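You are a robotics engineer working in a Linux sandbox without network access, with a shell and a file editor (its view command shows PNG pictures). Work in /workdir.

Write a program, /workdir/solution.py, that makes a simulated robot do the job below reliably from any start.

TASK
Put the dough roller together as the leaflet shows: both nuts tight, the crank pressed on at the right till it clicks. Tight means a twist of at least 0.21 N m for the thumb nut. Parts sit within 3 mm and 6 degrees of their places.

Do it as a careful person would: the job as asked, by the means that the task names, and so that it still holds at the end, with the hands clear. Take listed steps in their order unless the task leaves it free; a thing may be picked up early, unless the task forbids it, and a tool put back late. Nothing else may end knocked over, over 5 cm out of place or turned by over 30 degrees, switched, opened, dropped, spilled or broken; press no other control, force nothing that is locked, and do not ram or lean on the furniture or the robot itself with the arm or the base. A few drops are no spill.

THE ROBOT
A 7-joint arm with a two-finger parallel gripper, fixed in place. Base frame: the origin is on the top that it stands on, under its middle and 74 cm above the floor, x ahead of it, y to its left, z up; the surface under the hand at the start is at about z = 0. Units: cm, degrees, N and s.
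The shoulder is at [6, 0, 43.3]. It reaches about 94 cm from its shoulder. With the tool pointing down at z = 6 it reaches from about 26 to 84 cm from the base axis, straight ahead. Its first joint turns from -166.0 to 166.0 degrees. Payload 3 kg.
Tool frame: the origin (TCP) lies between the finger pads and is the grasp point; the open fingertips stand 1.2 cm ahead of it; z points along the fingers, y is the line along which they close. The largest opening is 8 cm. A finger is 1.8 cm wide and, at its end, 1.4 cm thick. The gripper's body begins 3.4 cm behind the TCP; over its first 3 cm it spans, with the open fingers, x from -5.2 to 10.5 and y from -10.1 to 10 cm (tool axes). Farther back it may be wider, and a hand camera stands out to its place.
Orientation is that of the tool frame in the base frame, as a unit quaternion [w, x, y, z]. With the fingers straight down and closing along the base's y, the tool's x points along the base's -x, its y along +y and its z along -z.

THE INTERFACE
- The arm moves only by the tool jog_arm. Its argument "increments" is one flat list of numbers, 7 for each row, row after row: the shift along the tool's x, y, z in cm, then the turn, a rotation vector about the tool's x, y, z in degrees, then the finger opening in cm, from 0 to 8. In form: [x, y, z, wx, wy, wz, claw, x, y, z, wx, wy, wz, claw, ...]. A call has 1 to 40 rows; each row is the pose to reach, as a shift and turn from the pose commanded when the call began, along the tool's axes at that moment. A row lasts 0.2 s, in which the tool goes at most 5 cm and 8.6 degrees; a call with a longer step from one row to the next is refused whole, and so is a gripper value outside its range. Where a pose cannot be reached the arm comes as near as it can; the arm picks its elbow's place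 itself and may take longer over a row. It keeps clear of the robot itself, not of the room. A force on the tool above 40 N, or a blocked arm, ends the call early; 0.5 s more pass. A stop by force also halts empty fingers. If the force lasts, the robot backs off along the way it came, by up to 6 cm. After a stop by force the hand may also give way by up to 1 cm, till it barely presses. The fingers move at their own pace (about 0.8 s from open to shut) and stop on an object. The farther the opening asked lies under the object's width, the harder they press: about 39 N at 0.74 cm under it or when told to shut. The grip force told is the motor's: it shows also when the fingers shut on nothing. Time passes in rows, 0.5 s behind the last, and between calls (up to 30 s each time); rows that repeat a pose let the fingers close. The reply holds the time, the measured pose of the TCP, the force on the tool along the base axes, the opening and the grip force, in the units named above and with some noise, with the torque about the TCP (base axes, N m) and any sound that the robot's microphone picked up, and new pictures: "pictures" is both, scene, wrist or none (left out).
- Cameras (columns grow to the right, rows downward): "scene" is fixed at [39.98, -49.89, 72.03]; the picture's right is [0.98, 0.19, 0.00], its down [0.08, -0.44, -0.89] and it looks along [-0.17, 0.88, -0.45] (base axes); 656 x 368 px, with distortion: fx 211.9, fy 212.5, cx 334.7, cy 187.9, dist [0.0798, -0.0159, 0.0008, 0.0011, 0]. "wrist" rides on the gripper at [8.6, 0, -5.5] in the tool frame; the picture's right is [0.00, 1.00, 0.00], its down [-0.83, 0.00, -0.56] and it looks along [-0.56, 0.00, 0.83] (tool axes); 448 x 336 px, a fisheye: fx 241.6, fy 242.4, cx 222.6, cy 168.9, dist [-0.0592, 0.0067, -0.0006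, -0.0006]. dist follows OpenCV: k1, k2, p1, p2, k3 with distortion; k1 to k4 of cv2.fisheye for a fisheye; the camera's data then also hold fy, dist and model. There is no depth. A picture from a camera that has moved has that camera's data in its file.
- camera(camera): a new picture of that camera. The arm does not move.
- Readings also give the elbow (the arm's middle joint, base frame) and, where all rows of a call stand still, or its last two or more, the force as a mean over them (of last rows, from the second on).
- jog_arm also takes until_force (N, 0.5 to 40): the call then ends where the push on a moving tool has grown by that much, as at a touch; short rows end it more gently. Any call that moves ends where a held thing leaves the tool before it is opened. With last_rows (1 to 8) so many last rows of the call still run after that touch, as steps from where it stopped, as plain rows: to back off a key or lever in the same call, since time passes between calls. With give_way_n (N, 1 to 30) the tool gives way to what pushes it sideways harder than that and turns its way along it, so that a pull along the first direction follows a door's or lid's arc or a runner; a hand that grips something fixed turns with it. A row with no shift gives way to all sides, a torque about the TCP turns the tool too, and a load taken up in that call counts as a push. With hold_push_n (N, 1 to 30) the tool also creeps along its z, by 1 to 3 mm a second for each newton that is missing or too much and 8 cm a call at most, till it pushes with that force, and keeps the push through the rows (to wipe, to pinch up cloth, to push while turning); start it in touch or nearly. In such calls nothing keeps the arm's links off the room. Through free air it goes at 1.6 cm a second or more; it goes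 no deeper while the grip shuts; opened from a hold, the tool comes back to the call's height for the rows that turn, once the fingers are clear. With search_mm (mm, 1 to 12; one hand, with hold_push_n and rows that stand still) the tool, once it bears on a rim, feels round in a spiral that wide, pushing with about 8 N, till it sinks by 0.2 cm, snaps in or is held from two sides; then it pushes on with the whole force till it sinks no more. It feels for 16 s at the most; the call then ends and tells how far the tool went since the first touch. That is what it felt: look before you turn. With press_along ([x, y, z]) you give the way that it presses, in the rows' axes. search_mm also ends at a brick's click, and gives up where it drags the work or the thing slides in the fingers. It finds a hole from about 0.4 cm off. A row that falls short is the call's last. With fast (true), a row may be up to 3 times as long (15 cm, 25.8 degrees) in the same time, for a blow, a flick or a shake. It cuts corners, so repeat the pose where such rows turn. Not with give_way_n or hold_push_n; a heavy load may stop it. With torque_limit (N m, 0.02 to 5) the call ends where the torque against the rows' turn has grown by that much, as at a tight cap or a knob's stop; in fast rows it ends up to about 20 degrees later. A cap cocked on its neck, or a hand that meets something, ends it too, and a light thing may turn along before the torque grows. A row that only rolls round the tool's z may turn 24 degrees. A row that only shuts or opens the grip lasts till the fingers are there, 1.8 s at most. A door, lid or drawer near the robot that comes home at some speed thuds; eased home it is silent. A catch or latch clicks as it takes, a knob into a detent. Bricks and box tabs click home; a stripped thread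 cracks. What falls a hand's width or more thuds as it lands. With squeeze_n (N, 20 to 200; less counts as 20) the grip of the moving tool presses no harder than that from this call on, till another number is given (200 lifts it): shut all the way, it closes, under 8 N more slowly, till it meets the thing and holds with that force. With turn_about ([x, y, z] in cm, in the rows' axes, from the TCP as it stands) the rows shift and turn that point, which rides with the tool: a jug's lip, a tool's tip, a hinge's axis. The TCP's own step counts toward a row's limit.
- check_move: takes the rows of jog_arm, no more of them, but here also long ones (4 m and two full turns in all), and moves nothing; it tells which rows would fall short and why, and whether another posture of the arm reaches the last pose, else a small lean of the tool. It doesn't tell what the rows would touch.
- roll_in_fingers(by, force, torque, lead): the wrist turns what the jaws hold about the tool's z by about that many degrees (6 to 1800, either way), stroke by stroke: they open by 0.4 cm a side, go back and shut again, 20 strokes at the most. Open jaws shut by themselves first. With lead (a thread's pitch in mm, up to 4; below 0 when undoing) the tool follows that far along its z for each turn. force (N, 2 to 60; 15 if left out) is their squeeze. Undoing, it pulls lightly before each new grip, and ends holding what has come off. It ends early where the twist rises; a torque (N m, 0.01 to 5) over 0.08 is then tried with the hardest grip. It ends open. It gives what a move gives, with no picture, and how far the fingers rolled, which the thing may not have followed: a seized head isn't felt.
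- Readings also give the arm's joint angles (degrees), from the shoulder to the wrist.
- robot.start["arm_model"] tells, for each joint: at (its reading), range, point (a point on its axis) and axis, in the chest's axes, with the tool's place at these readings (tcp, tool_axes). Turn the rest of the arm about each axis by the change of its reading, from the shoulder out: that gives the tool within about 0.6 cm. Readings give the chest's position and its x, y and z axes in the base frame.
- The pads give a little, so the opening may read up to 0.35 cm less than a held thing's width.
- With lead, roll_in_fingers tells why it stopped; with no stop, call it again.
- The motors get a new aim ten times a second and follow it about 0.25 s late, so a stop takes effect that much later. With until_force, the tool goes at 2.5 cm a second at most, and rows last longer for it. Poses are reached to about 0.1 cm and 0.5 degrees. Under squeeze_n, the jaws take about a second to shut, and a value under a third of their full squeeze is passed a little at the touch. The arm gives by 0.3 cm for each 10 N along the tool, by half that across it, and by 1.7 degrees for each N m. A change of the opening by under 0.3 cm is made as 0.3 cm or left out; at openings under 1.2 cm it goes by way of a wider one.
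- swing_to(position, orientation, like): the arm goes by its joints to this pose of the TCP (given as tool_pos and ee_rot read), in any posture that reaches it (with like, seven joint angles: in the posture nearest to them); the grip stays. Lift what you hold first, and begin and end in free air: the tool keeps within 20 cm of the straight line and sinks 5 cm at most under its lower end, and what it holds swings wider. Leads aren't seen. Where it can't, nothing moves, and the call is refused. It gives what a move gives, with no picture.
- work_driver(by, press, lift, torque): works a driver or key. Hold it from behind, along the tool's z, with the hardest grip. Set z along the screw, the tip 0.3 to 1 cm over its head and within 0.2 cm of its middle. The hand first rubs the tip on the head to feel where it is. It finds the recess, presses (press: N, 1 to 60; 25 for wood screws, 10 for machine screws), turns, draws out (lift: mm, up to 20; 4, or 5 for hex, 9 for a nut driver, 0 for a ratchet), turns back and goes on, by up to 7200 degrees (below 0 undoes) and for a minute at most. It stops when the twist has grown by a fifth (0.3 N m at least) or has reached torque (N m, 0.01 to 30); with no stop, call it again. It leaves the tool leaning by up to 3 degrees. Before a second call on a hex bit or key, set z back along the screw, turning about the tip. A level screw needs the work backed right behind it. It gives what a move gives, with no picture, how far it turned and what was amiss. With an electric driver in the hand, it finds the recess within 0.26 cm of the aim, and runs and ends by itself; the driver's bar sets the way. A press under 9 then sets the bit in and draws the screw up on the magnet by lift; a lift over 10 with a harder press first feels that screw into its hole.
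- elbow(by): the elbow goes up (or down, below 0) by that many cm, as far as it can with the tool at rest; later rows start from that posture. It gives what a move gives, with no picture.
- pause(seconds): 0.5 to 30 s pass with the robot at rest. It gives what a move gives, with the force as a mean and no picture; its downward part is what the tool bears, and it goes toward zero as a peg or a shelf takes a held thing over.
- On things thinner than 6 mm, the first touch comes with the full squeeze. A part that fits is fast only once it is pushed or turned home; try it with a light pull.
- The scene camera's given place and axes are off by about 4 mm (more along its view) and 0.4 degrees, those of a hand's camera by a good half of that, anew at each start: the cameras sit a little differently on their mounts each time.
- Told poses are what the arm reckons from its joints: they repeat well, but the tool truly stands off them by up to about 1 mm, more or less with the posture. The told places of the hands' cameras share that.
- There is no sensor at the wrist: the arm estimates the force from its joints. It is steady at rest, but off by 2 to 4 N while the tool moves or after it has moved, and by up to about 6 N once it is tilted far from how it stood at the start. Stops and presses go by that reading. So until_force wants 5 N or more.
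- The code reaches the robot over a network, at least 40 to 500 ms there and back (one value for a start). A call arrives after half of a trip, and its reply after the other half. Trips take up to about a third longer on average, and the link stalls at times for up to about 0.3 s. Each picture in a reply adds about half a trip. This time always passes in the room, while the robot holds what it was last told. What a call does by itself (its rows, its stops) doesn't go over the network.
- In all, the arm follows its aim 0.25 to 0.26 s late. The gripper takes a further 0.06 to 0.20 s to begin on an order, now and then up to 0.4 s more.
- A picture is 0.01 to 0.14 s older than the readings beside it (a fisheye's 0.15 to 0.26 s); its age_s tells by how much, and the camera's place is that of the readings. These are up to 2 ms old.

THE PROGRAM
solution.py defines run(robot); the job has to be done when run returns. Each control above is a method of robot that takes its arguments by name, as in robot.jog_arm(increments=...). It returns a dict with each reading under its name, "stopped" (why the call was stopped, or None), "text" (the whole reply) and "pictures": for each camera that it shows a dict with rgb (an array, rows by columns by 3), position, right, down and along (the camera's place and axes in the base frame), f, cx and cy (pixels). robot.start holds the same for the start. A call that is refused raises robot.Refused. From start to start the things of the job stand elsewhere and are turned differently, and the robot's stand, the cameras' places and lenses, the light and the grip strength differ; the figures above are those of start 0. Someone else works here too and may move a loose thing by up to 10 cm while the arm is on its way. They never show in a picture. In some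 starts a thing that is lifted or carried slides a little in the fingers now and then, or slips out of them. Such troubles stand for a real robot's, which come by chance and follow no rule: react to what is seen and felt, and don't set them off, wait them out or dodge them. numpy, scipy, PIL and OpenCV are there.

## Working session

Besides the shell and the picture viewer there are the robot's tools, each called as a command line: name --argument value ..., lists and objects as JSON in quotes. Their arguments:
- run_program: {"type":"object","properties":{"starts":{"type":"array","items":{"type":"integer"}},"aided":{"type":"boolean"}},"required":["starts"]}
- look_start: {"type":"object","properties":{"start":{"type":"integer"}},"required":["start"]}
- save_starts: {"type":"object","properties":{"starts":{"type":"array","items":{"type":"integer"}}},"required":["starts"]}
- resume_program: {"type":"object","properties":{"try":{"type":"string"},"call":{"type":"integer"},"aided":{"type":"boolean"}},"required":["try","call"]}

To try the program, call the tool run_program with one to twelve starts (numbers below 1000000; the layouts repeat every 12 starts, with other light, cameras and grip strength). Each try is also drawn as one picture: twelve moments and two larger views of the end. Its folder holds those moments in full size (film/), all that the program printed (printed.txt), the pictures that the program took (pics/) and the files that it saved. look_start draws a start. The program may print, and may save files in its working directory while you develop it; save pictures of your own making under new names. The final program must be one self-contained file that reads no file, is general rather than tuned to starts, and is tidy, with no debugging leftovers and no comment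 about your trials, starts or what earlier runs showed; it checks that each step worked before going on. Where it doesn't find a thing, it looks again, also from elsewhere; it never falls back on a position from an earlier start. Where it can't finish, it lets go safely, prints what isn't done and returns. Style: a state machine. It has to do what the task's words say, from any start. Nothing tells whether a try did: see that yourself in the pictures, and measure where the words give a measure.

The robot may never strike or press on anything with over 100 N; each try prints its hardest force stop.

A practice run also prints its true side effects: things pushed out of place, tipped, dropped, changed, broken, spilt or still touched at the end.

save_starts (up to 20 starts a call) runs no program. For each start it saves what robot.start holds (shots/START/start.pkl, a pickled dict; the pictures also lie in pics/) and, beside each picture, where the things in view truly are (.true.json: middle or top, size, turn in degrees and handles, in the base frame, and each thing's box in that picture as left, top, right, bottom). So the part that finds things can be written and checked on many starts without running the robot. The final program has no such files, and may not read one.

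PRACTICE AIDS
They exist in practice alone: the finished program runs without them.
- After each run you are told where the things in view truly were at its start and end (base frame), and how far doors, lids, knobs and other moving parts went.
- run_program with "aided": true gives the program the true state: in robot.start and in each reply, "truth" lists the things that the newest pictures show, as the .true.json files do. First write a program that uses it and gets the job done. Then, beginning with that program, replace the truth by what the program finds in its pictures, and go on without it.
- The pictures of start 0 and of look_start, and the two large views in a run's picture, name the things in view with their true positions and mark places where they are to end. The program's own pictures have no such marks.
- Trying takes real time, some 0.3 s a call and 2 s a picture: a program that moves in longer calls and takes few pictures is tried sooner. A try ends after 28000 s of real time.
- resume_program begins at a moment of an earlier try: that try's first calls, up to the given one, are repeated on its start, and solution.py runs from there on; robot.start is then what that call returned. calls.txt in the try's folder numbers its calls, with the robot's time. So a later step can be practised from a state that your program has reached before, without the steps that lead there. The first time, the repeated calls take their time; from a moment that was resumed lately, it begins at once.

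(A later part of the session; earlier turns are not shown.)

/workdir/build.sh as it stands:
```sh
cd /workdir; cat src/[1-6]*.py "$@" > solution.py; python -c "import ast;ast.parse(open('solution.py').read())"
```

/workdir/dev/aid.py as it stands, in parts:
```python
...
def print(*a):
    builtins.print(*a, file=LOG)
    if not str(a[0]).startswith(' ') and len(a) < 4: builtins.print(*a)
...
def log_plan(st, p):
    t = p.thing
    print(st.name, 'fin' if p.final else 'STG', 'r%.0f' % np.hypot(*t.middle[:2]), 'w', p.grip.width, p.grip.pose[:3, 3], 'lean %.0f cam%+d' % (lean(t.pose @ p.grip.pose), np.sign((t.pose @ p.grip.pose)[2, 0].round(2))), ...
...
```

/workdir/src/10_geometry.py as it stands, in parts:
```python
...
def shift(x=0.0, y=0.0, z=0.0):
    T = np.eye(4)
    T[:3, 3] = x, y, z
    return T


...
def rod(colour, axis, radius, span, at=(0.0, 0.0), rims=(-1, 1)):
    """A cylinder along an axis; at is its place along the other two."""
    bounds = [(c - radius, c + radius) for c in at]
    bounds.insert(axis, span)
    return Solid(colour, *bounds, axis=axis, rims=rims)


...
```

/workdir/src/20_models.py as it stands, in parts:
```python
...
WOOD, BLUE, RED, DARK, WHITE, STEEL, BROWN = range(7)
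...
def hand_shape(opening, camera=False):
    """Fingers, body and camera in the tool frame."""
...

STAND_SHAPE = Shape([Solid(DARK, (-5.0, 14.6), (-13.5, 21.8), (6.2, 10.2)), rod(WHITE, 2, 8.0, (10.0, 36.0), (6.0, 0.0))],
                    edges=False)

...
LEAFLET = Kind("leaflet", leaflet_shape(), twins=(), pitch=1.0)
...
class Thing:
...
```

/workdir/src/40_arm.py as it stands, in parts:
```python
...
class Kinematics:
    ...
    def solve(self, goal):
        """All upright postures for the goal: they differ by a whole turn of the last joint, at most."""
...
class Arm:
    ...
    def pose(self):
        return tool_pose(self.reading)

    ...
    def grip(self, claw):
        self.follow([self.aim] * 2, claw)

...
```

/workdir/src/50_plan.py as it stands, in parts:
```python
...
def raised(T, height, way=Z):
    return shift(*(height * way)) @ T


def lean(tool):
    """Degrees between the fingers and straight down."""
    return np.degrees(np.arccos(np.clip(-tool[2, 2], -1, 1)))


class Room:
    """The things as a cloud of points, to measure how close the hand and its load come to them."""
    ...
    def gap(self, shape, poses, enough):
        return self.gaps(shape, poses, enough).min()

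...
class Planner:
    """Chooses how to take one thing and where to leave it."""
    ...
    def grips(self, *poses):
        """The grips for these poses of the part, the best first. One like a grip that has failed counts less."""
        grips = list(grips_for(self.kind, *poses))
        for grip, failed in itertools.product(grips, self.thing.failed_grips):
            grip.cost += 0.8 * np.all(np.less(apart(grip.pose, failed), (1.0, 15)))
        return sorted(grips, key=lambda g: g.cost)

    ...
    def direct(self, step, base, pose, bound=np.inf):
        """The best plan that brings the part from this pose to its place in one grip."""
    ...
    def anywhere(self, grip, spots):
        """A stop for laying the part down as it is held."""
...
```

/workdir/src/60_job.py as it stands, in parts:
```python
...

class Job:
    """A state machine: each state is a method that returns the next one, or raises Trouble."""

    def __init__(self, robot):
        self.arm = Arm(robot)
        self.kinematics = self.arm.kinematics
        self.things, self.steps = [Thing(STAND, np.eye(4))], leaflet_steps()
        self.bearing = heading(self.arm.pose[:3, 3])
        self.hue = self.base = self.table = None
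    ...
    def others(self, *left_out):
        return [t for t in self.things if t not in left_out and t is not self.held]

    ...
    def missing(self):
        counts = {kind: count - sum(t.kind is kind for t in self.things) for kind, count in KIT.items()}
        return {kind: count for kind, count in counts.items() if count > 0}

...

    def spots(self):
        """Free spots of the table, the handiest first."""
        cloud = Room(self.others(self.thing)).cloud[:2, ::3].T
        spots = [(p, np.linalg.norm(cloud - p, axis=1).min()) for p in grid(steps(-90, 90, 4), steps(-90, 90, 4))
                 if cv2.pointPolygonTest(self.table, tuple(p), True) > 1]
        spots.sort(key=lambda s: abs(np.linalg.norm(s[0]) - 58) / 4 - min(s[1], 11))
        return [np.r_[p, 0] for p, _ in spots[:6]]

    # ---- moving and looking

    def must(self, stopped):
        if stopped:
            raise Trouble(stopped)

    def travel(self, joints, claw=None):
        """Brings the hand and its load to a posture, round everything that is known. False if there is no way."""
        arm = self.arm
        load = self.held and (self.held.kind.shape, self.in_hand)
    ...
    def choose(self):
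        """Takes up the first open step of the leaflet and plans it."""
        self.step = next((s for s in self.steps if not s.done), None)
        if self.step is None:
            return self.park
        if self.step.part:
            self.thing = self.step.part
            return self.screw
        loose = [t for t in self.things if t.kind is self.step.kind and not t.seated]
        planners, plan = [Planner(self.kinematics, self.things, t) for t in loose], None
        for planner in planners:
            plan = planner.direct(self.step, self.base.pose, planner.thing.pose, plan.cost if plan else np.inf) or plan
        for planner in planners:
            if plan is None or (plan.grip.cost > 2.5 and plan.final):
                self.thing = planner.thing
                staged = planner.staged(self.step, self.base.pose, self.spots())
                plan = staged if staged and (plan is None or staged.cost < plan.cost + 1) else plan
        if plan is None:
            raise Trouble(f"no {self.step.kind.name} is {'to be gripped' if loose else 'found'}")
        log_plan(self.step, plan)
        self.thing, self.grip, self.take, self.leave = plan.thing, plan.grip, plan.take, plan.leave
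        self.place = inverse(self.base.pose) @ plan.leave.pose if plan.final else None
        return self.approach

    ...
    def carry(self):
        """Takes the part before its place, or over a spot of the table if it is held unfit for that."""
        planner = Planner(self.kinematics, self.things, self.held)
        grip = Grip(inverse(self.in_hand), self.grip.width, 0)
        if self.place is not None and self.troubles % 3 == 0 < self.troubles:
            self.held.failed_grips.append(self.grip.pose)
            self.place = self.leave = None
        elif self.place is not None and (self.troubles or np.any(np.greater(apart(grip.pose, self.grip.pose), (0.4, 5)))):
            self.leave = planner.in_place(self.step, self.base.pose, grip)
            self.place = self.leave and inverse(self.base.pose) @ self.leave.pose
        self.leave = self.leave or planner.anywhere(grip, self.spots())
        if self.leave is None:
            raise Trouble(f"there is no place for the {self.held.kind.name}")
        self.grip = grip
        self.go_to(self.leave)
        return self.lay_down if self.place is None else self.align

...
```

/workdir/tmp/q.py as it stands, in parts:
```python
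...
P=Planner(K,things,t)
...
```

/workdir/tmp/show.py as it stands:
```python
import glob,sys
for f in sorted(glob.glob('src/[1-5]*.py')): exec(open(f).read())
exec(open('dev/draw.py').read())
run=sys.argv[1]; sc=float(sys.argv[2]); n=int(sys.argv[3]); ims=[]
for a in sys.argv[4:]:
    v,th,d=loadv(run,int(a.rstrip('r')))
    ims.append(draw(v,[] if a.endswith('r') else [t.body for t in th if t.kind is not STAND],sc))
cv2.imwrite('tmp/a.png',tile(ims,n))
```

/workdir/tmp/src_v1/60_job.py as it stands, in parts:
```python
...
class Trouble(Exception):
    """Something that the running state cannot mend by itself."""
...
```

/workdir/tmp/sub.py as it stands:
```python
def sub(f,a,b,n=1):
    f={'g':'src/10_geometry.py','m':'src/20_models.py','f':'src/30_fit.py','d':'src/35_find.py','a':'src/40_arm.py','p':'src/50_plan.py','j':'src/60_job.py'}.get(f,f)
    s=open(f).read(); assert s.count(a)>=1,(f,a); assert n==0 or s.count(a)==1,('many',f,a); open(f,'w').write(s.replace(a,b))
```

View /workdir/runs/030_start0/film.png

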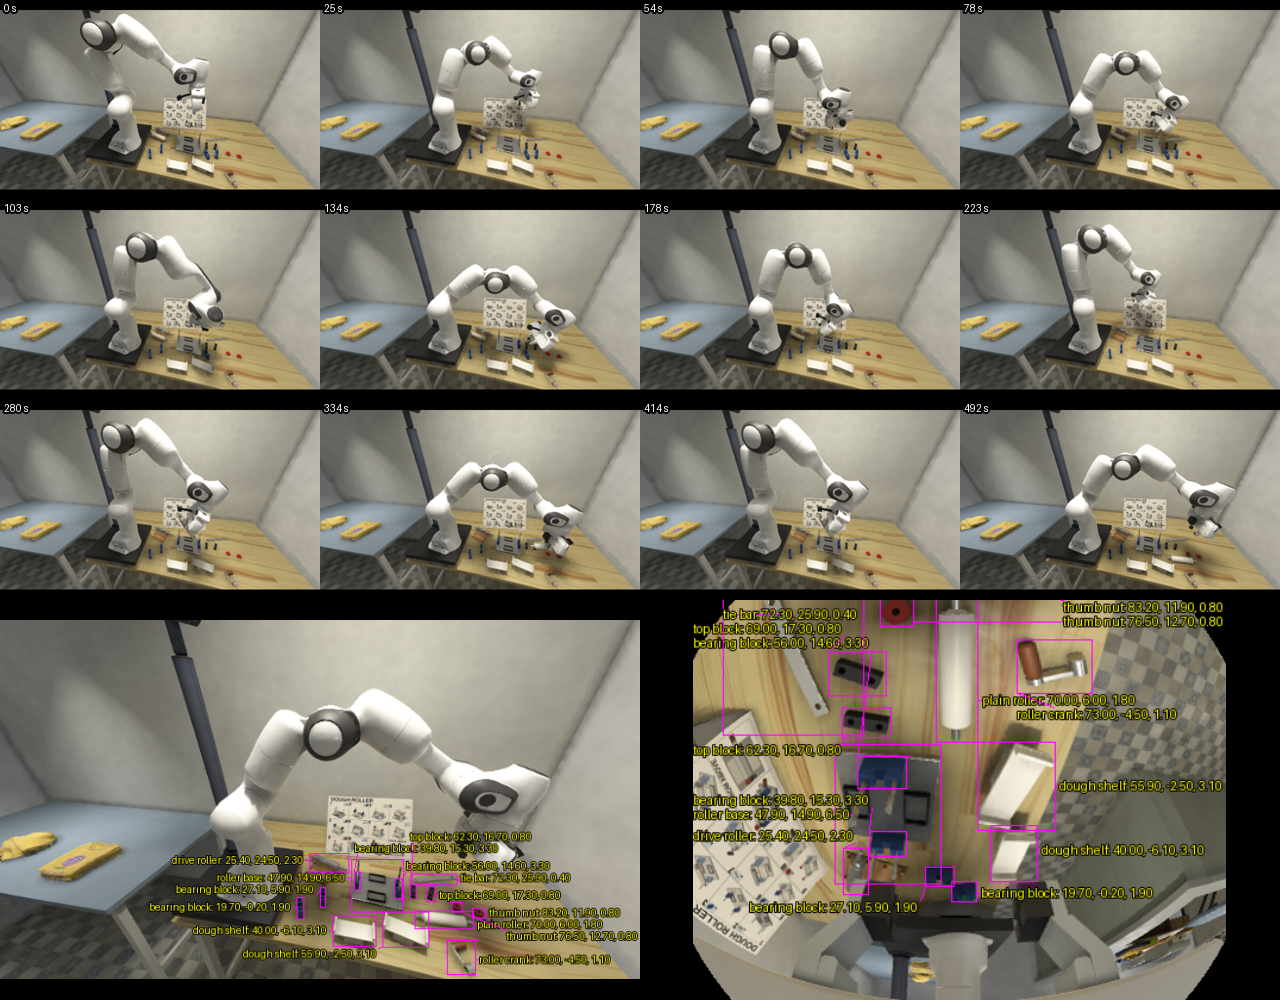

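```bash
cd /workdir && cat >> tmp/q.py <<'E'
if name=='tie bar':
  for g in P.grips(t.pose)[:60]:
    if K.solve(t.pose@g.pose) is None: continue
    print(g.pose[:3,3],'lean %.0f'%lean(t.pose@g.pose),['%.2f'%P.room.gap(hand_shape(8.,True),[t.pose@g.pose@shift(y=a)],2) for a in (-2.55,2.55)])
E
python tmp/q.py 2 "tie bar" | tail -22
```

```text
[-4.    0.    1.74] c2.6 lean 43 [-0.48  0.55 -0.68] None 0.4 h -2.11 gap -1.65 arm -2.1 [-22.  81. -18.  73.  11. -12.  19.]
[-2.   0.   1.7] c2.6 lean 22 [-0.61  0.7  -0.37] None 0.1 h 0.25 gap -1.14 arm 1.8 [-35.  80.  -3.  57.  -6.  21.  19.]
[-4.    0.    1.73] c2.7 lean 47 [-0.45  0.51 -0.73] None 0.7 h -2.90 gap -1.68 arm -3.7 [-21.  83. -18.  71.  19. -17.  13.]
[0.  0.  1.7] c3.1 lean 22 [-0.61  0.7  -0.37] None 0.1 h 0.25 gap -1.14 arm 1.8 [-36.  88.  -2.  43.  -6.  28.  18.]
[0.  0.  1.7] lean 22 ['-2.20', '-0.28']
[-2.    0.    1.61] lean 12 ['-2.20', '-0.65']
[0.   0.   1.74] lean 32 ['-2.53', '-0.33']
[-2.    0.    1.61] lean 12 ['-0.65', '-2.20']
[0.   0.   1.74] lean 43 ['-2.68', '-0.49']
[-2.   0.   1.7] lean 22 ['-2.27', '-0.70']
[0.   0.   1.73] lean 47 ['-2.70', '-0.71']
[-4.    0.    1.61] lean 12 ['-2.27', '-0.35']
[-4.    0.    1.61] lean 12 ['-0.35', '-2.27']
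[2.   0.   1.74] lean 32 ['-2.53', '-0.26']
[-2.    0.    1.74] lean 32 ['-2.53', '-0.71']
[2.   0.   1.74] lean 43 ['-2.68', '-0.49']
[-2.    0.    1.74] lean 43 ['-2.68', '-0.71']
[-4.   0.   1.7] lean 22 ['-2.30', '-0.41']
[-4.   0.   1.7] lean 22 ['-0.41', '-2.30']
[-2.    0.    1.73] lean 47 ['-2.70', '-0.71']
[2.   0.   1.73] lean 47 ['-2.70', '-0.71']
[-4.    0.    1.74] lean 32 ['-2.53', '-0.47']
```

```bash
cd /workdir && python - <<'E'
exec(open('tmp/sub.py').read())
s=open('src/60_job.py').read()
a=s.index("        loose = [t for t in self.things if t.kind is self.step.kind and not t.seated]")
b=s.index("        log_plan(self.step, plan)")
s=s[:a]+'''        plan = self.plan(self.things) or self.plan([set_back(t) if t.kind is LEAFLET else t for t in self.things])
        if plan is None:
            raise Trouble(f"no {self.step.kind.name} is {'found' if self.step.kind in self.missing() else 'to be gripped'}")
'''+s[b:]
open('src/60_job.py','w').write(s)
sub('j','''    # ---- moving and looking
''','''    def plan(self, things):
        """The best way to bring a part for the step to its place, or first to a spot of the table."""
        planners = [Planner(self.kinematics, things, t) for t in things if t.kind is self.step.kind and not t.seated]
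        best = None
        for planner in planners:
            best = planner.direct(self.step, self.base.pose, planner.thing.pose, best.cost if best else np.inf) or best
        for planner in planners:
            if best is None or (best.grip.cost > 2.5 and best.final):
                staged = planner.staged(self.step, self.base.pose, self.spots(planner.thing))
                best = staged if staged and (best is None or staged.cost < best.cost + 1) else best
        return best

    # ---- moving and looking
''')
sub('j','''    def spots(self):
        """Free spots of the table, the handiest first."""
        cloud = Room(self.others(self.thing))''','''    def spots(self, thing):
        """Free spots of the table for a thing, the handiest first."""
        cloud = Room(self.others(thing))''')
sub('j','planner.anywhere(grip, self.spots())','planner.anywhere(grip, self.spots(self.held))')
sub('j','''class Job:''','''def set_back(leaflet):
    """The leaflet as an obstacle that may be grazed, for a part that lies too close to it for anything else."""
    return Thing(LEAFLET, raised(leaflet.pose, -0.8, leaflet.pose[:3, 2]))


class Job:''')
E
sh build.sh dev/aid.py
```

```text
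(no output)
```

run_program --starts '[0,2]'

```text
start 0: the program crashed; ended at 217 s after 87 calls; force stops 0; side effects: roller idle is still touched; picture: runs/031_start0/film.png
truly, at the start (base frame, cm): roller base middle [47.9, 14.9, 6.5], turned -3.0 degrees; bearing block middle [27.1, 5.9, 1.9], turned 10.0 degrees; bearing block middle [19.7, -0.2, 1.9], turned 22.0 degrees; bearing block middle [60.8, 7.8, 1.9], turned 12.0 degrees; bearing block middle [67.8, 9.7, 1.9], turned -18.0 degrees; plain roller middle [22.0, 17.3, 2.3], turned 72.0 degrees; drive roller middle [25.5, 24.8, 2.3], turned -108.0 degrees; dough shelf middle [40.0, -6.1, 3.1], turned 0.0 degrees; top block middle [62.3, 16.7, 0.8], turned -10.0 degrees; dough shelf middle [55.9, -2.5, 3.1], turned -13.0 degrees; top block middle [69.0, 17.3, 0.8], turned -22.0 degrees; tie bar middle [72.3, 25.9, 0.4], turned 18.0 degrees; thumb nut middle [83.2, 11.9, 0.8], turned -1.0 degrees; thumb nut middle [76.5, 12.7, 0.8], turned 16.0 degrees; roller crank middle [73.0, -4.5, 1.1], turned 115.0 degrees
truly, at the end (base frame, cm): roller base middle [47.9, 14.9, 6.5], turned -3.0 degrees; bearing block middle [27.1, 5.9, 1.9], turned 10.0 degrees; bearing block middle [19.7, -0.2, 1.9], turned 22.0 degrees; bearing block middle [39.9, 15.3, 3.3], turned -3.0 degrees; bearing block middle [56.0, 14.6, 3.3], turned 177.0 degrees; plain roller middle [21.9, 17.3, 8.5], turned 5.0 degrees; drive roller middle [25.4, 24.6, 2.3], turned 72.0 degrees; dough shelf middle [40.0, -6.1, 3.1], turned 0.0 degrees; top block middle [62.3, 16.7, 0.8], turned -10.0 degrees; dough shelf middle [55.9, -2.5, 3.1], turned -13.0 degrees; top block middle [69.0, 17.3, 0.8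], turned -22.0 degrees; tie bar middle [72.3, 25.9, 0.4], turned 18.0 degrees; thumb nut middle [83.2, 11.9, 0.8], turned -1.0 degrees; thumb nut middle [76.5, 12.7, 0.8], turned 16.0 degrees; roller crank middle [73.0, -4.5, 1.1], turned 115.0 degrees; roller rest middle [23.3, 21.2, 0.8], turned -18.0 degrees
Trouble in 'carry': there is no free way
Traceback (most recent call last):
  File "solution.py", line 1822, in run
    state = job.advance(state) if hasattr(job, 'advance') else state()
            ~~~~~~~~~~~^^^^^^^
  File "solution.py", line 1327, in advance
    return state()
  File "solution.py", line 1520, in search
    self.take_stock(views)
    ~~~~~~~~~~~~~~~^^^^^^^
  File "solution.py", line 1471, in take_stock
    if not self.locate_base(views):
           ~~~~~~~~~~~~~~~~^^^^^^^
  File "solution.py", line 1438, in locate_base
    fit = settle([t.body for t in firm], views, self.bodies(*firm), self.base.pose @ shift(z=8), *STANDING)
  File "solution.py", line 641, in settle
    near = refine(group, views, others, pivot, freedom)
  File "solution.py", line 625, in refine
    motion = np.vstack([e.motion(here) for e in edges])
ValueError: need at least one array to concatenate

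start 2: the program ran to its end; ended at 859 s after 349 calls; force stops 0; side effects: none; picture: runs/031_start2/film.png
truly, at the start (base frame, cm): roller base middle [41.3, -34.6, 6.5], turned -65.0 degrees; bearing block middle [27.8, -27.3, 1.9], turned -32.0 degrees; bearing block middle [20.0, -21.4, 1.9], turned -74.0 degrees; bearing block middle [48.1, -53.5, 1.9], turned -17.0 degrees; bearing block middle [55.4, -57.8, 1.9], turned -48.0 degrees; plain roller middle [24.7, -11.1, 2.3], turned 31.0 degrees; drive roller middle [32.3, -7.7, 2.3], turned -149.0 degrees; dough shelf middle [18.8, -41.7, 3.1], turned -50.0 degrees; top block middle [59.4, -41.2, 0.8], turned -76.0 degrees; dough shelf middle [38.2, -55.8, 3.1], turned -59.0 degrees; top block middle [56.2, -48.6, 0.8], turned -60.0 degrees; tie bar middle [71.4, -49.9, 0.4], turned -49.0 degrees; thumb nut middle [62.8, -61.3, 0.8], turned -37.0 degrees; thumb nut middle [63.7, -53.8, 0.8], turned -71.0 degrees; roller crank middle [46.3, -66.6, 1.1], turned 45.0 degrees
truly, at the end (base frame, cm): roller base middle [41.3, -34.6, 6.5], turned -65.0 degrees; bearing block middle [44.7, -41.9, 3.2], turned -65.0 degrees; bearing block middle [37.9, -27.3, 3.2], turned -65.0 degrees; bearing block middle [38.0, -27.2, 6.9], turned 115.0 degrees; bearing block middle [44.8, -42.0, 6.9], turned 115.0 degrees; plain roller middle [41.3, -34.6, 4.4], turned 25.0 degrees; drive roller middle [41.8, -35.6, 8.1], turned 25.0 degrees; dough shelf middle [45.6, -32.8, 4.5], turned 115.0 degrees; top block middle [37.9, -27.2, 9.6], turned -65.0 degrees; dough shelf middle [37.1, -36.6, 4.5], turned 115.0 degrees; top block middle [44.7, -42.0, 9.6], turned 115.0 degrees; tie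 bar middle [71.4, -49.9, 0.4], turned -49.0 degrees; thumb nut middle [62.8, -61.3, 0.8], turned -37.0 degrees; thumb nut middle [63.7, -53.8, 0.8], turned -71.0 degrees; roller crank middle [46.3, -66.6, 1.1], turned 45.0 degrees; roller rest middle [28.2, -9.0, 0.8], turned -59.0 degrees
Trouble in 'choose': no tie bar is to be gripped
Trouble in 'choose': no tie bar is to be gripped
Trouble in 'choose': no tie bar is to be gripped
Trouble in 'choose': no tie bar is to be gripped
Trouble in 'choose': no tie bar is to be gripped
Trouble in 'choose': no tie bar is to be gripped
Trouble in 'choose': no tie bar is to be gripped
Trouble in 'choose': no tie bar is to be gripped
Trouble in 'choose': no tie bar is to be gripped
Not done: tie bar, right thumb nut, left thumb nut, crank
```

```bash
cd /workdir && for r in 031_start0 031_start2; do ls -l --time-style=full-iso runs/$r/s_*.pkl | awk '{print $7, $9}' | sed 's/\.[0-9]* / /; s/runs.*\/s_//' | sort | awk 'NR<=24 || NR%8==0' | tr '\n' ';'; echo; done; grep -v "^    locate\|^    found" runs/031_start0/log.txt | tail -22| cut -c1-150;  grep -v "^    locate\|^    found\|look" runs/031_start2/log.txt | head -90| cut -c1-150
```

```text
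07:32:09 0.0_001-find_base.pkl;07:32:15 3.5_002-survey.pkl;07:33:36 74.6_003-choose.pkl;07:33:44 74.6_004-approach.pkl;07:34:00 94.6_005-grasp.pkl;07:34:14 105.4_006-carry.pkl;07:34:34 116.3_007-align.pkl;07:34:38 118.5_008-insert.pkl;07:35:01 131.9_009-withdraw.pkl;07:35:05 136.4_010-verify.pkl;07:35:07 137.4_011-finish_step.pkl;07:35:07 137.4_012-choose.pkl;07:35:14 137.4_013-approach.pkl;07:35:27 152.9_014-grasp.pkl;07:35:44 164.2_015-carry.pkl;07:35:56 170.8_016-align.pkl;07:36:01 173.0_017-insert.pkl;07:36:27 186.6_018-withdraw.pkl;07:36:31 191.1_019-verify.pkl;07:36:32 192.1_020-finish_step.pkl;07:36:32 192.1_021-choose.pkl;07:36:35 192.1_022-approach.pkl;07:36:46 204.0_023-grasp.pkl;07:37:01 214.6_024-carry.pkl;
07:32:15 0.0_001-find_base.pkl;07:32:21 4.1_002-survey.pkl;07:33:36 68.2_003-choose.pkl;07:33:42 68.2_004-approach.pkl;07:33:56 85.2_005-grasp.pkl;07:34:08 94.6_006-carry.pkl;07:34:17 100.0_007-align.pkl;07:34:21 101.7_008-insert.pkl;07:34:39 114.7_009-withdraw.pkl;07:34:42 118.8_010-verify.pkl;07:34:45 119.6_011-finish_step.pkl;07:34:45 119.6_012-choose.pkl;07:34:49 119.6_013-approach.pkl;07:35:00 132.0_014-grasp.pkl;07:35:15 142.1_015-carry.pkl;07:35:26 147.8_016-align.pkl;07:35:32 150.1_017-insert.pkl;07:35:55 163.0_018-withdraw.pkl;07:35:58 167.2_019-verify.pkl;07:36:01 168.0_020-finish_step.pkl;07:36:01 168.0_021-choose.pkl;07:36:02 168.0_022-approach.pkl;07:36:13 179.7_023-grasp.pkl;07:36:23 186.7_024-carry.pkl;07:37:18 223.8_032-grasp.pkl;07:38:08 253.8_040-approach.pkl;07:39:01 291.3_048-choose.pkl;07:40:31 340.3_056-finish_step.pkl;07:41:58 386.2_064-verify.pkl;07:42:52 423.8_072-withdraw.pkl;07:43:48 461.4_080-insert.pkl;07:44:43 495.9_088-align.pkl;07:46:13 549.1_096-choose.pkl;07:49:04 662.5_104-search.pkl;07:51:57 761.7_112-recover.pkl;
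    held bearing block sup 0.94 seen 98 [-0.16 -0.07 -0.16 -0.13 -0.33 -0.16] match -0.33
    base  sup 0.83 seen 407 [-0.02 -0.06  0.    0.    0.01 -0.06] 
    insert True [0.03 0.02 0.11] [-0.6 -0.1  0.8]
    look 14 t=137
    verify bearing block sup 0.86 seen 62 [ 0.    0.05 -0.01 -0.36  0.13 -0.14] 
left lower bearing block fin r61 w 5.8 [0.58 0.   3.32] lean 43 cam+1 short 0.0 cost 1.7 0.0 0.1
    look 15 t=153
    width 5.76 5.8 39.3
    look 16 t=164
    held bearing block sup 0.92 seen 130 [ 0.1  -0.08 -0.01  0.02 -0.25 -0.01] match -0.25
    look 17 t=172
    held bearing block sup 0.86 seen 130 [-0.02  0.02  0.02 -0.02  0.02  0.03] match 0.02
    base  sup 0.90 seen 291 [ 0.15  0.07  0.02  0.   -0.01 -0.02] 
    insert True [0.   0.02 0.02] [ 1.4 -1.4  2.1]
    look 18 t=192
    verify bearing block sup 0.80 seen 74 [ 0.02 -0.01  0.04  0.04 -0.67 -0.14] 
plain roller STG r28 w 3.5 [0.  0.  0.3] lean 22 cam+1 short 0.0 cost 0.4 1.3 0.0
    look 19 t=204
    width 3.44 3.5 38.6
    look 20 t=215
    held plain roller sup 0.80 seen 113 [-0.11 -0.08  0.3  -0.03 -4.93  0.06] match -11.93
Trouble in 'carry': there is no free way
    telltale base [0.66 0.13]
    telltale base [0.68 0.19]
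    telltale drive roller [0.32 0.03]
    mount [-0.07 -0.13 -0.22 -0.13 -0.07  0.18]
    telltale base [0.74 0.15]
    base  sup 0.79 seen 2049 [ 0.02 -0.02 -0.03  0.01 -0.01  0.  ] 
right lower bearing block fin r39 w 1.8 [ 0.  -1.9  2.7] lean 47 cam+1 short 0.0 cost 1.3 0.1 0.1
    width 1.75 1.8 39.9
    held bearing block sup 0.93 seen 63 [-1.48  0.11  0.97  0.01  1.54  0.08] match 1.54
    held bearing block sup 0.93 seen 63 [-0.02 -0.    0.07 -0.17 -0.59  0.06] match -0.59
    base  sup 0.83 seen 425 [-0.1  -0.14  0.   -0.02  0.01 -0.12] 
    insert True [ 0.03 -0.07  0.17] [-1.6 -1.   1.4]
    verify bearing block sup 0.83 seen 60 [-0.    0.02 -0.02 -0.14 -0.03  0.04] 
left lower bearing block fin r29 w 5.8 [0.58 0.   3.32] lean 43 cam+1 short 0.0 cost 1.7 0.0 0.1
    width 5.76 5.8 40.1
    held bearing block sup 0.88 seen 124 [ 0.05  0.03  0.04 -0.05 -0.45  0.1 ] match -0.45
    held bearing block sup 0.76 seen 122 [ 0.03  0.02  0.01 -0.05 -0.16 -0.01] match -0.16
    base  sup 0.74 seen 259 [ 0.1   0.18  0.07  0.01 -0.01  0.14] 
    insert True [ 0.02 -0.01  0.11] [-1.7  0.3  0. ]
    verify bearing block sup 0.83 seen 83 [ 0.05 -0.01 -0.01  0.08 -0.49  0.29] 
plain roller fin r27 w 3.5 [0.  0.  0.3] lean 12 cam+1 short 0.0 cost 0.2 2.6 0.6
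    width 3.45 3.5 40.1
    held plain roller sup 0.75 seen 140 [-0.04  0.03 -0.07 -0.05  0.41  0.12] match 0.41
    held plain roller sup 0.75 seen 138 [ 0.18 -0.02  0.04  0.02  0.21 -0.03] match 0.21
    base  sup 0.76 seen 480 [-0.11 -0.02  0.15  0.01 -0.01  0.07] 
    insert True [ 0.03 -0.    0.07] [ 0.7 -1.5  1. ]
    verify plain roller sup 0.70 seen 189 [ 0.05 -0.01  0.1   0.   -0.47  0.11] 
rear shelf fin r46 w 0.54 [-6.11  0.    6.05] lean 0 cam+0 short 0.0 cost 0.3 0.5 0.5
    width 0.55 0.54 40.5
    held dough shelf sup 0.38 seen 172 [-0.    0.11 -0.15  0.08  0.08  0.18] match 0.08
    held dough shelf sup 0.57 seen 137 [ 0.04 -0.1  -0.07  0.27 -0.5   0.11] match -0.50
    base  sup 0.72 seen 521 [ 0.04  0.03  0.    0.02 -0.05  0.12] 
    insert True [ 0.09 -0.01 -0.03] [-0.5  0.2  0.5]
    verify dough shelf sup 0.62 seen 148 [ 0.08 -0.05  0.01  0.23 -0.08 -0.02] 
front shelf fin r68 w 0.54 [6.11 0.   6.05] lean 0 cam+0 short 0.0 cost 0.3 0.5 0.0
    width 0.55 0.54 40.1
    held dough shelf sup 0.54 seen 174 [-0.02  0.12 -0.1  -0.06  0.01 -0.05] match 0.01
    held dough shelf sup 0.81 seen 147 [ 0.05 -0.18 -0.01  0.1  -0.13  0.18] match -0.13
    base  sup 0.75 seen 415 [-0.    0.01 -0.    0.01  0.   -0.02] 
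    insert True [ 0.01 -0.01  0.01] [ 0.3 -0.9  0.9]
    verify dough shelf sup 0.72 seen 107 [-0.03 -0.02  0.02 -0.18  0.13  0.06] 
right upper bearing block fin r80 w 5.8 [0.  0.  2.7] lean 0 cam+0 short 1.97 cost 0.0 0.0 2.1
    width 5.78 5.8 39.5
    held bearing block sup 0.93 seen 178 [ 0.03  0.   -0.1   0.06  0.33 -0.25] match 0.33
    held bearing block sup 0.87 seen 205 [ 0.17  0.06  0.    0.   -0.1  -0.09] match -0.10
    base  sup 0.68 seen 333 [ 0.08 -0.06 -0.    0.   -0.01 -0.07] 
    insert True [-0.04  0.03  7.73] [-0.8  1.   0.1]
    held bearing block sup 0.88 seen 206 [-0.01 -0.03 -0.02 -0.03 -0.17 -0.07] match -0.17
    felt [-0.06  0.12  1.87] [-1.  -0.7  0.6] stopped in row 10: it sank and bears again, or is held from two sides; the commanded pose is now the mea
    insert False [-0.03  0.11  1.96] [-0.9 -0.3 -0.1]
    verify bearing block sup 0.79 seen 102 [-0.07 -0.02 -0.04  0.16 -0.41 -0.04] 
left upper bearing block fin r72 w 5.8 [0.  0.  2.7] lean 0 cam+0 short 1.97 cost 0.0 0.0 2.1
    width 5.78 5.8 40.3
    held bearing block sup 0.89 seen 177 [-0.02 -0.05 -0.08  0.14  0.09  0.02] match 0.09
    held bearing block sup 0.88 seen 177 [ 0.16  0.06 -0.02  0.09 -0.14  0.2 ] match -0.14
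    base  sup 0.51 seen 192 [ 0.03  0.05 -0.   -0.   -0.01 -0.01] 
    insert True [-0.02 -0.02  7.91] [-0.3 -1.2  0.3]
    held bearing block sup 0.87 seen 181 [ 0.05  0.01  0.03  0.1  -0.16  0.08] match -0.16
    felt [-0.05  0.2   1.8 ] [-1.3  1.9  4.4] stopped in row 10: it sank and bears again, or is held from two sides; the commanded pose is now the mea
    insert False [-0.04  0.22  2.01] [ 0.7  0.7 -1.3]
    verify bearing block sup 0.83 seen 95 [-0.08  0.05  0.01 -0.1  -0.89  0.2 ] 
drive roller fin r33 w 3.5 [0.  0.  0.3] lean 22 cam+1 short 0.0 cost 0.4 0.8 0.6
    width 3.46 3.5 39.6
    held drive roller sup 0.52 seen 137 [ 0.02  0.03 -0.05 -0.01 -0.99 -0.  ] match -0.99
    held drive roller sup 0.63 seen 102 [ 0.1  -0.01 -0.   -0.17  1.45  0.22] match 1.45
    base  sup 0.62 seen 190 [-0.11  0.02 -0.08  0.01 -0.03 -0.01] 
    insert True [ 0.02 -0.04  0.06] [-1.1 -1.  -2.6]
    verify drive roller sup 0.66 seen 112 [ 0.06 -0.01  0.14  0.    0.06  0.29] 
right top block fin r75 w 5.8 [ 0.   -0.    1.45] lean 0 cam+0 short 0.0 cost 0.3 0.0 0.4
    width 5.78 5.8 40.0
    held top block sup 0.83 seen 74 [-0.1   0.03  0.    0.21  0.76 -0.07] match 0.76
    held top block sup 0.97 seen 79 [-0.18  0.01  0.01 -0.03  0.7   0.02] match 0.70
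    base  sup 0.77 seen 214 [ 0.12  0.01 -0.05  0.02 -0.01 -0.17] 
    insert True [ 0.01 -0.01  0.29] [ 0.8 -0.9  1. ]
    verify top block sup 0.81 seen 81 [ 0.    0.04 -0.01 -0.06  0.15  0.12] 
left top block fin r73 w 5.8 [-0.  -0.   1.7] lean 22 cam+1 short 0.0 cost 0.8 0.0 0.4
    width 5.76 5.8 40.0
    held top block sup 0.92 seen 77 [-0.08  0.08  0.01 -0.03  0.15 -0.04] match 0.15
    held top block sup 0.78 seen 77 [-0.02 -0.02  0.02 -0.04 -0.47  0.01] match -0.47
    base  sup 0.68 seen 296 [-0.08  0.03  0.    0.   -0.01  0.25] 
    insert True [ 0.04 -0.02 -0.06] [-0.4 -0.1  0.3]
    verify top block sup 0.69 seen 80 [ 0.04  0.01 -0.01 -0.1   0.18 -0.14] 
Trouble in 'choose': no tie bar is to be gripped
    base  sup 0.67 seen 1162 [ 0.01 -0.1  -0.04 -0.02 -0.02 -0.13] 
Trouble in 'choose': no tie bar is to be gripped
    base  sup 0.68 seen 1136 [-0.    0.01 -0.01 -0.01 -0.02 -0.06] 
Trouble in 'choose': no tie bar is to be gripped
    base  sup 0.68 seen 1130 [ 0.01  0.01 -0.02 -0.01 -0.02 -0.02] 
Trouble in 'choose': no tie bar is to be gripped
    base  sup 0.68 seen 1154 [-0.02 -0.01  0.01 -0.01 -0.01 -0.01] 
```

```bash
cd /workdir && sed -i 's/ for t in th if t.kind is not STAND\]/ for t in th]/' tmp/show.py && grep -n "look\|upper\|lower" runs/031_start2/log.txt | sed -n 11,42p | tr '\n' ' ' | cut -c1-1500; python tmp/show.py 031_start0 2 2 19 20 && cp tmp/a.png tmp/b.png && python tmp/show.py 031_start2 1.4 3 11 12 13 31 32 33; tail -8 runs/031_start0/moves.txt | cut -c1-200
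```

```text
51:right lower bearing block fin r39 w 1.8 [ 0.  -1.9  2.7] lean 47 cam+1 short 0.0 cost 1.3 0.1 0.1 52:    look 11 t=85 55:    look 12 t=95 57:    look 13 t=101 61:    look 14 t=120 63:left lower bearing block fin r29 w 5.8 [0.58 0.   3.32] lean 43 cam+1 short 0.0 cost 1.7 0.0 0.1 64:    look 15 t=132 67:    look 16 t=142 69:    look 17 t=149 73:    look 18 t=168 76:    look 19 t=180 79:    look 20 t=187 81:    look 21 t=202 85:    look 22 t=211 88:    look 23 t=224 91:    look 24 t=233 93:    look 25 t=245 97:    look 26 t=254 100:    look 27 t=264 103:    look 28 t=274 105:    look 29 t=283 109:    look 30 t=291 111:right upper bearing block fin r80 w 5.8 [0.  0.  2.7] lean 0 cam+0 short 1.97 cost 0.0 0.0 2.1 112:    look 31 t=306 115:    look 32 t=316 117:    look 33 t=325 121:    look 34 t=329 125:    look 35 t=340 127:left upper bearing block fin r72 w 5.8 [0.  0.  2.7] lean 0 cam+0 short 1.97 cost 0.0 0.0 2.1 128:    look 36 t=352 131:    look 37 t=362 133:    look 38 t=371 
80 t=203.1 jog_arm {'until_force': 10} [22.   17.29  9.64] F [0.5 0.1 1. ] T [-0.05  0.05  0.  ] w 5.26 0.1  
81 t=204.0 jog_arm {'pictures': 'wrist'} [22.   17.3   9.65] F [ 0.3 -0.3  0.9] T [-0.02  0.04  0.  ] w 5.26 0.0  
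82 t=208.6 jog_arm {'until_force': 8} [21.96 17.33  2.68] F [ 0.2 -1.6  1. ] T [-0.11 -0.01 -0.01] w 5.26 0.1  
83 t=210.1 jog_arm {} [21.97 17.35  2.66] F [ 0.5 -1.6  0.8] T [-0.04  0.02 -0.12] w 3.44 38.6  
84 t=211.7 jog_arm {} [21.92 17.29  4.4 ] F [ 0.3  1.  -3.5] T [-0.2   0.04 -0.01] w 3.44 38.8  
85 t=213.6 jog_arm {} [21.84 17.35  9.33] F [ -1.2   1.1 -22.9] T [-0.37 -1.44 -0.3 ] w 3.44 39.4  
86 t=214.6 jog_arm {'pictures': 'wrist'} [21.85 17.35  9.33] F [ -1.3   1.2 -22.9] T [-0.36 -1.42 -0.3 ] w 3.44 38.7  
87 t=216.5 jog_arm {'until_force': 15} [21.85 17.36  9.33] F [ -1.2   1.2 -22.9] T [-0.37 -1.43 -0.27] w 3.44 38.8  Traceback (most recent call last):
  File "/workdir/tmp/show.py", line 7, in <module>
    ims.append(draw(v,[] if a.endswith('r') else [t.body for t in th],sc))
               ~~~~^^^^^^^^^^^^^^^^^^^^^^^^^^^^^^^^^^^^^^^^^^^^^^^^^^^^^^
  File "<string>", line 10, in draw
  File "<string>", line 79, in __init__
  File "<string>", line 207, in outline
AttributeError: 'Shape' object has no attribute 'edges'
```

View /workdir/tmp/b.png

```text
The path /workdir/tmp/b.png does not exist. Please provide a valid path.
```

View /workdir/tmp/a.png

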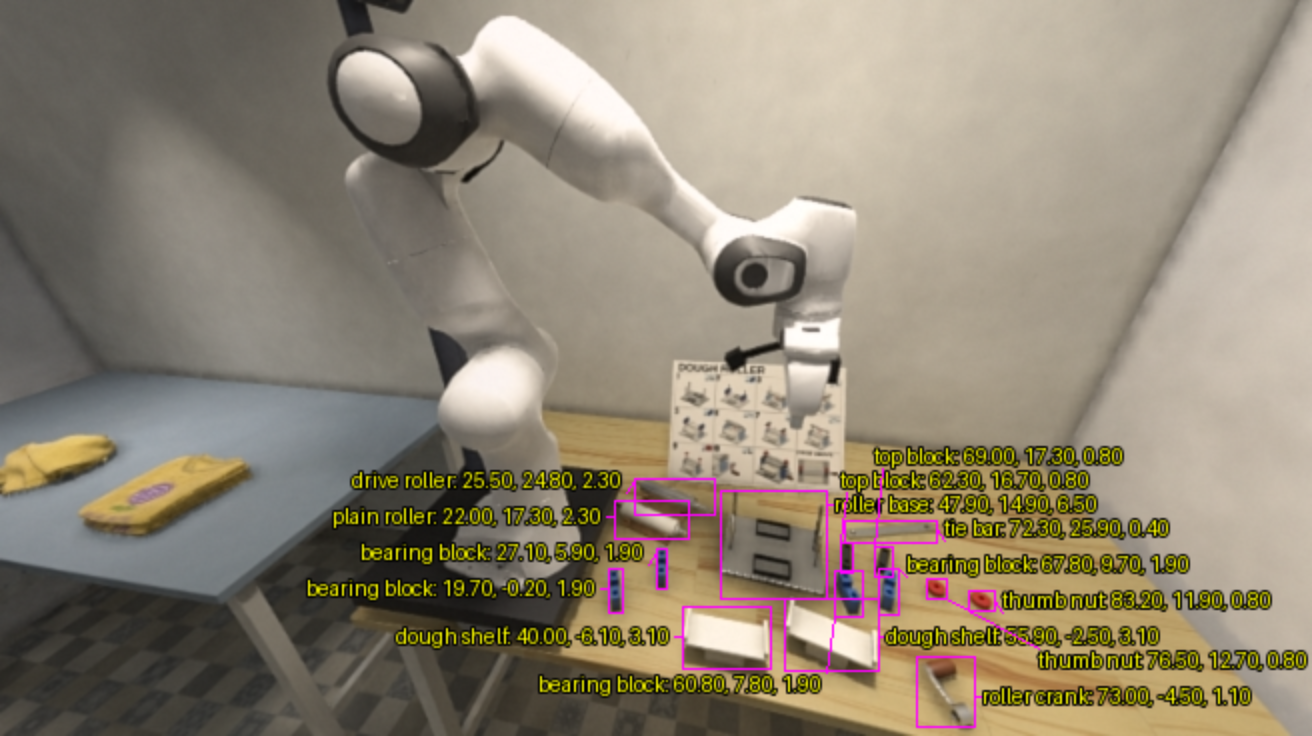

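```bash
cd /workdir && python - <<'E'
exec(open('tmp/sub.py').read())
sub('m','''rod(WHITE, 2, 8.0, (10.0, 36.0), (6.0, 0.0))],
                    edges=False)''','''rod(WHITE, 2, 8.0, (10.0, 36.0), (6.0, 0.0))],
                    pitch=0.8)''')
E
python tmp/show.py 031_start0 1.4 3 2 5 19 && cp tmp/a.png tmp/b.png && python tmp/show.py 031_start2 1.4 3 2 5 19 11 12 13 31 32 33; python -c "
import cv2,numpy as np
cv2.imwrite('tmp/a.png',np.vstack([cv2.imread('tmp/b.png'),cv2.imread('tmp/a.png')]))"
```

```text
(no output)
```

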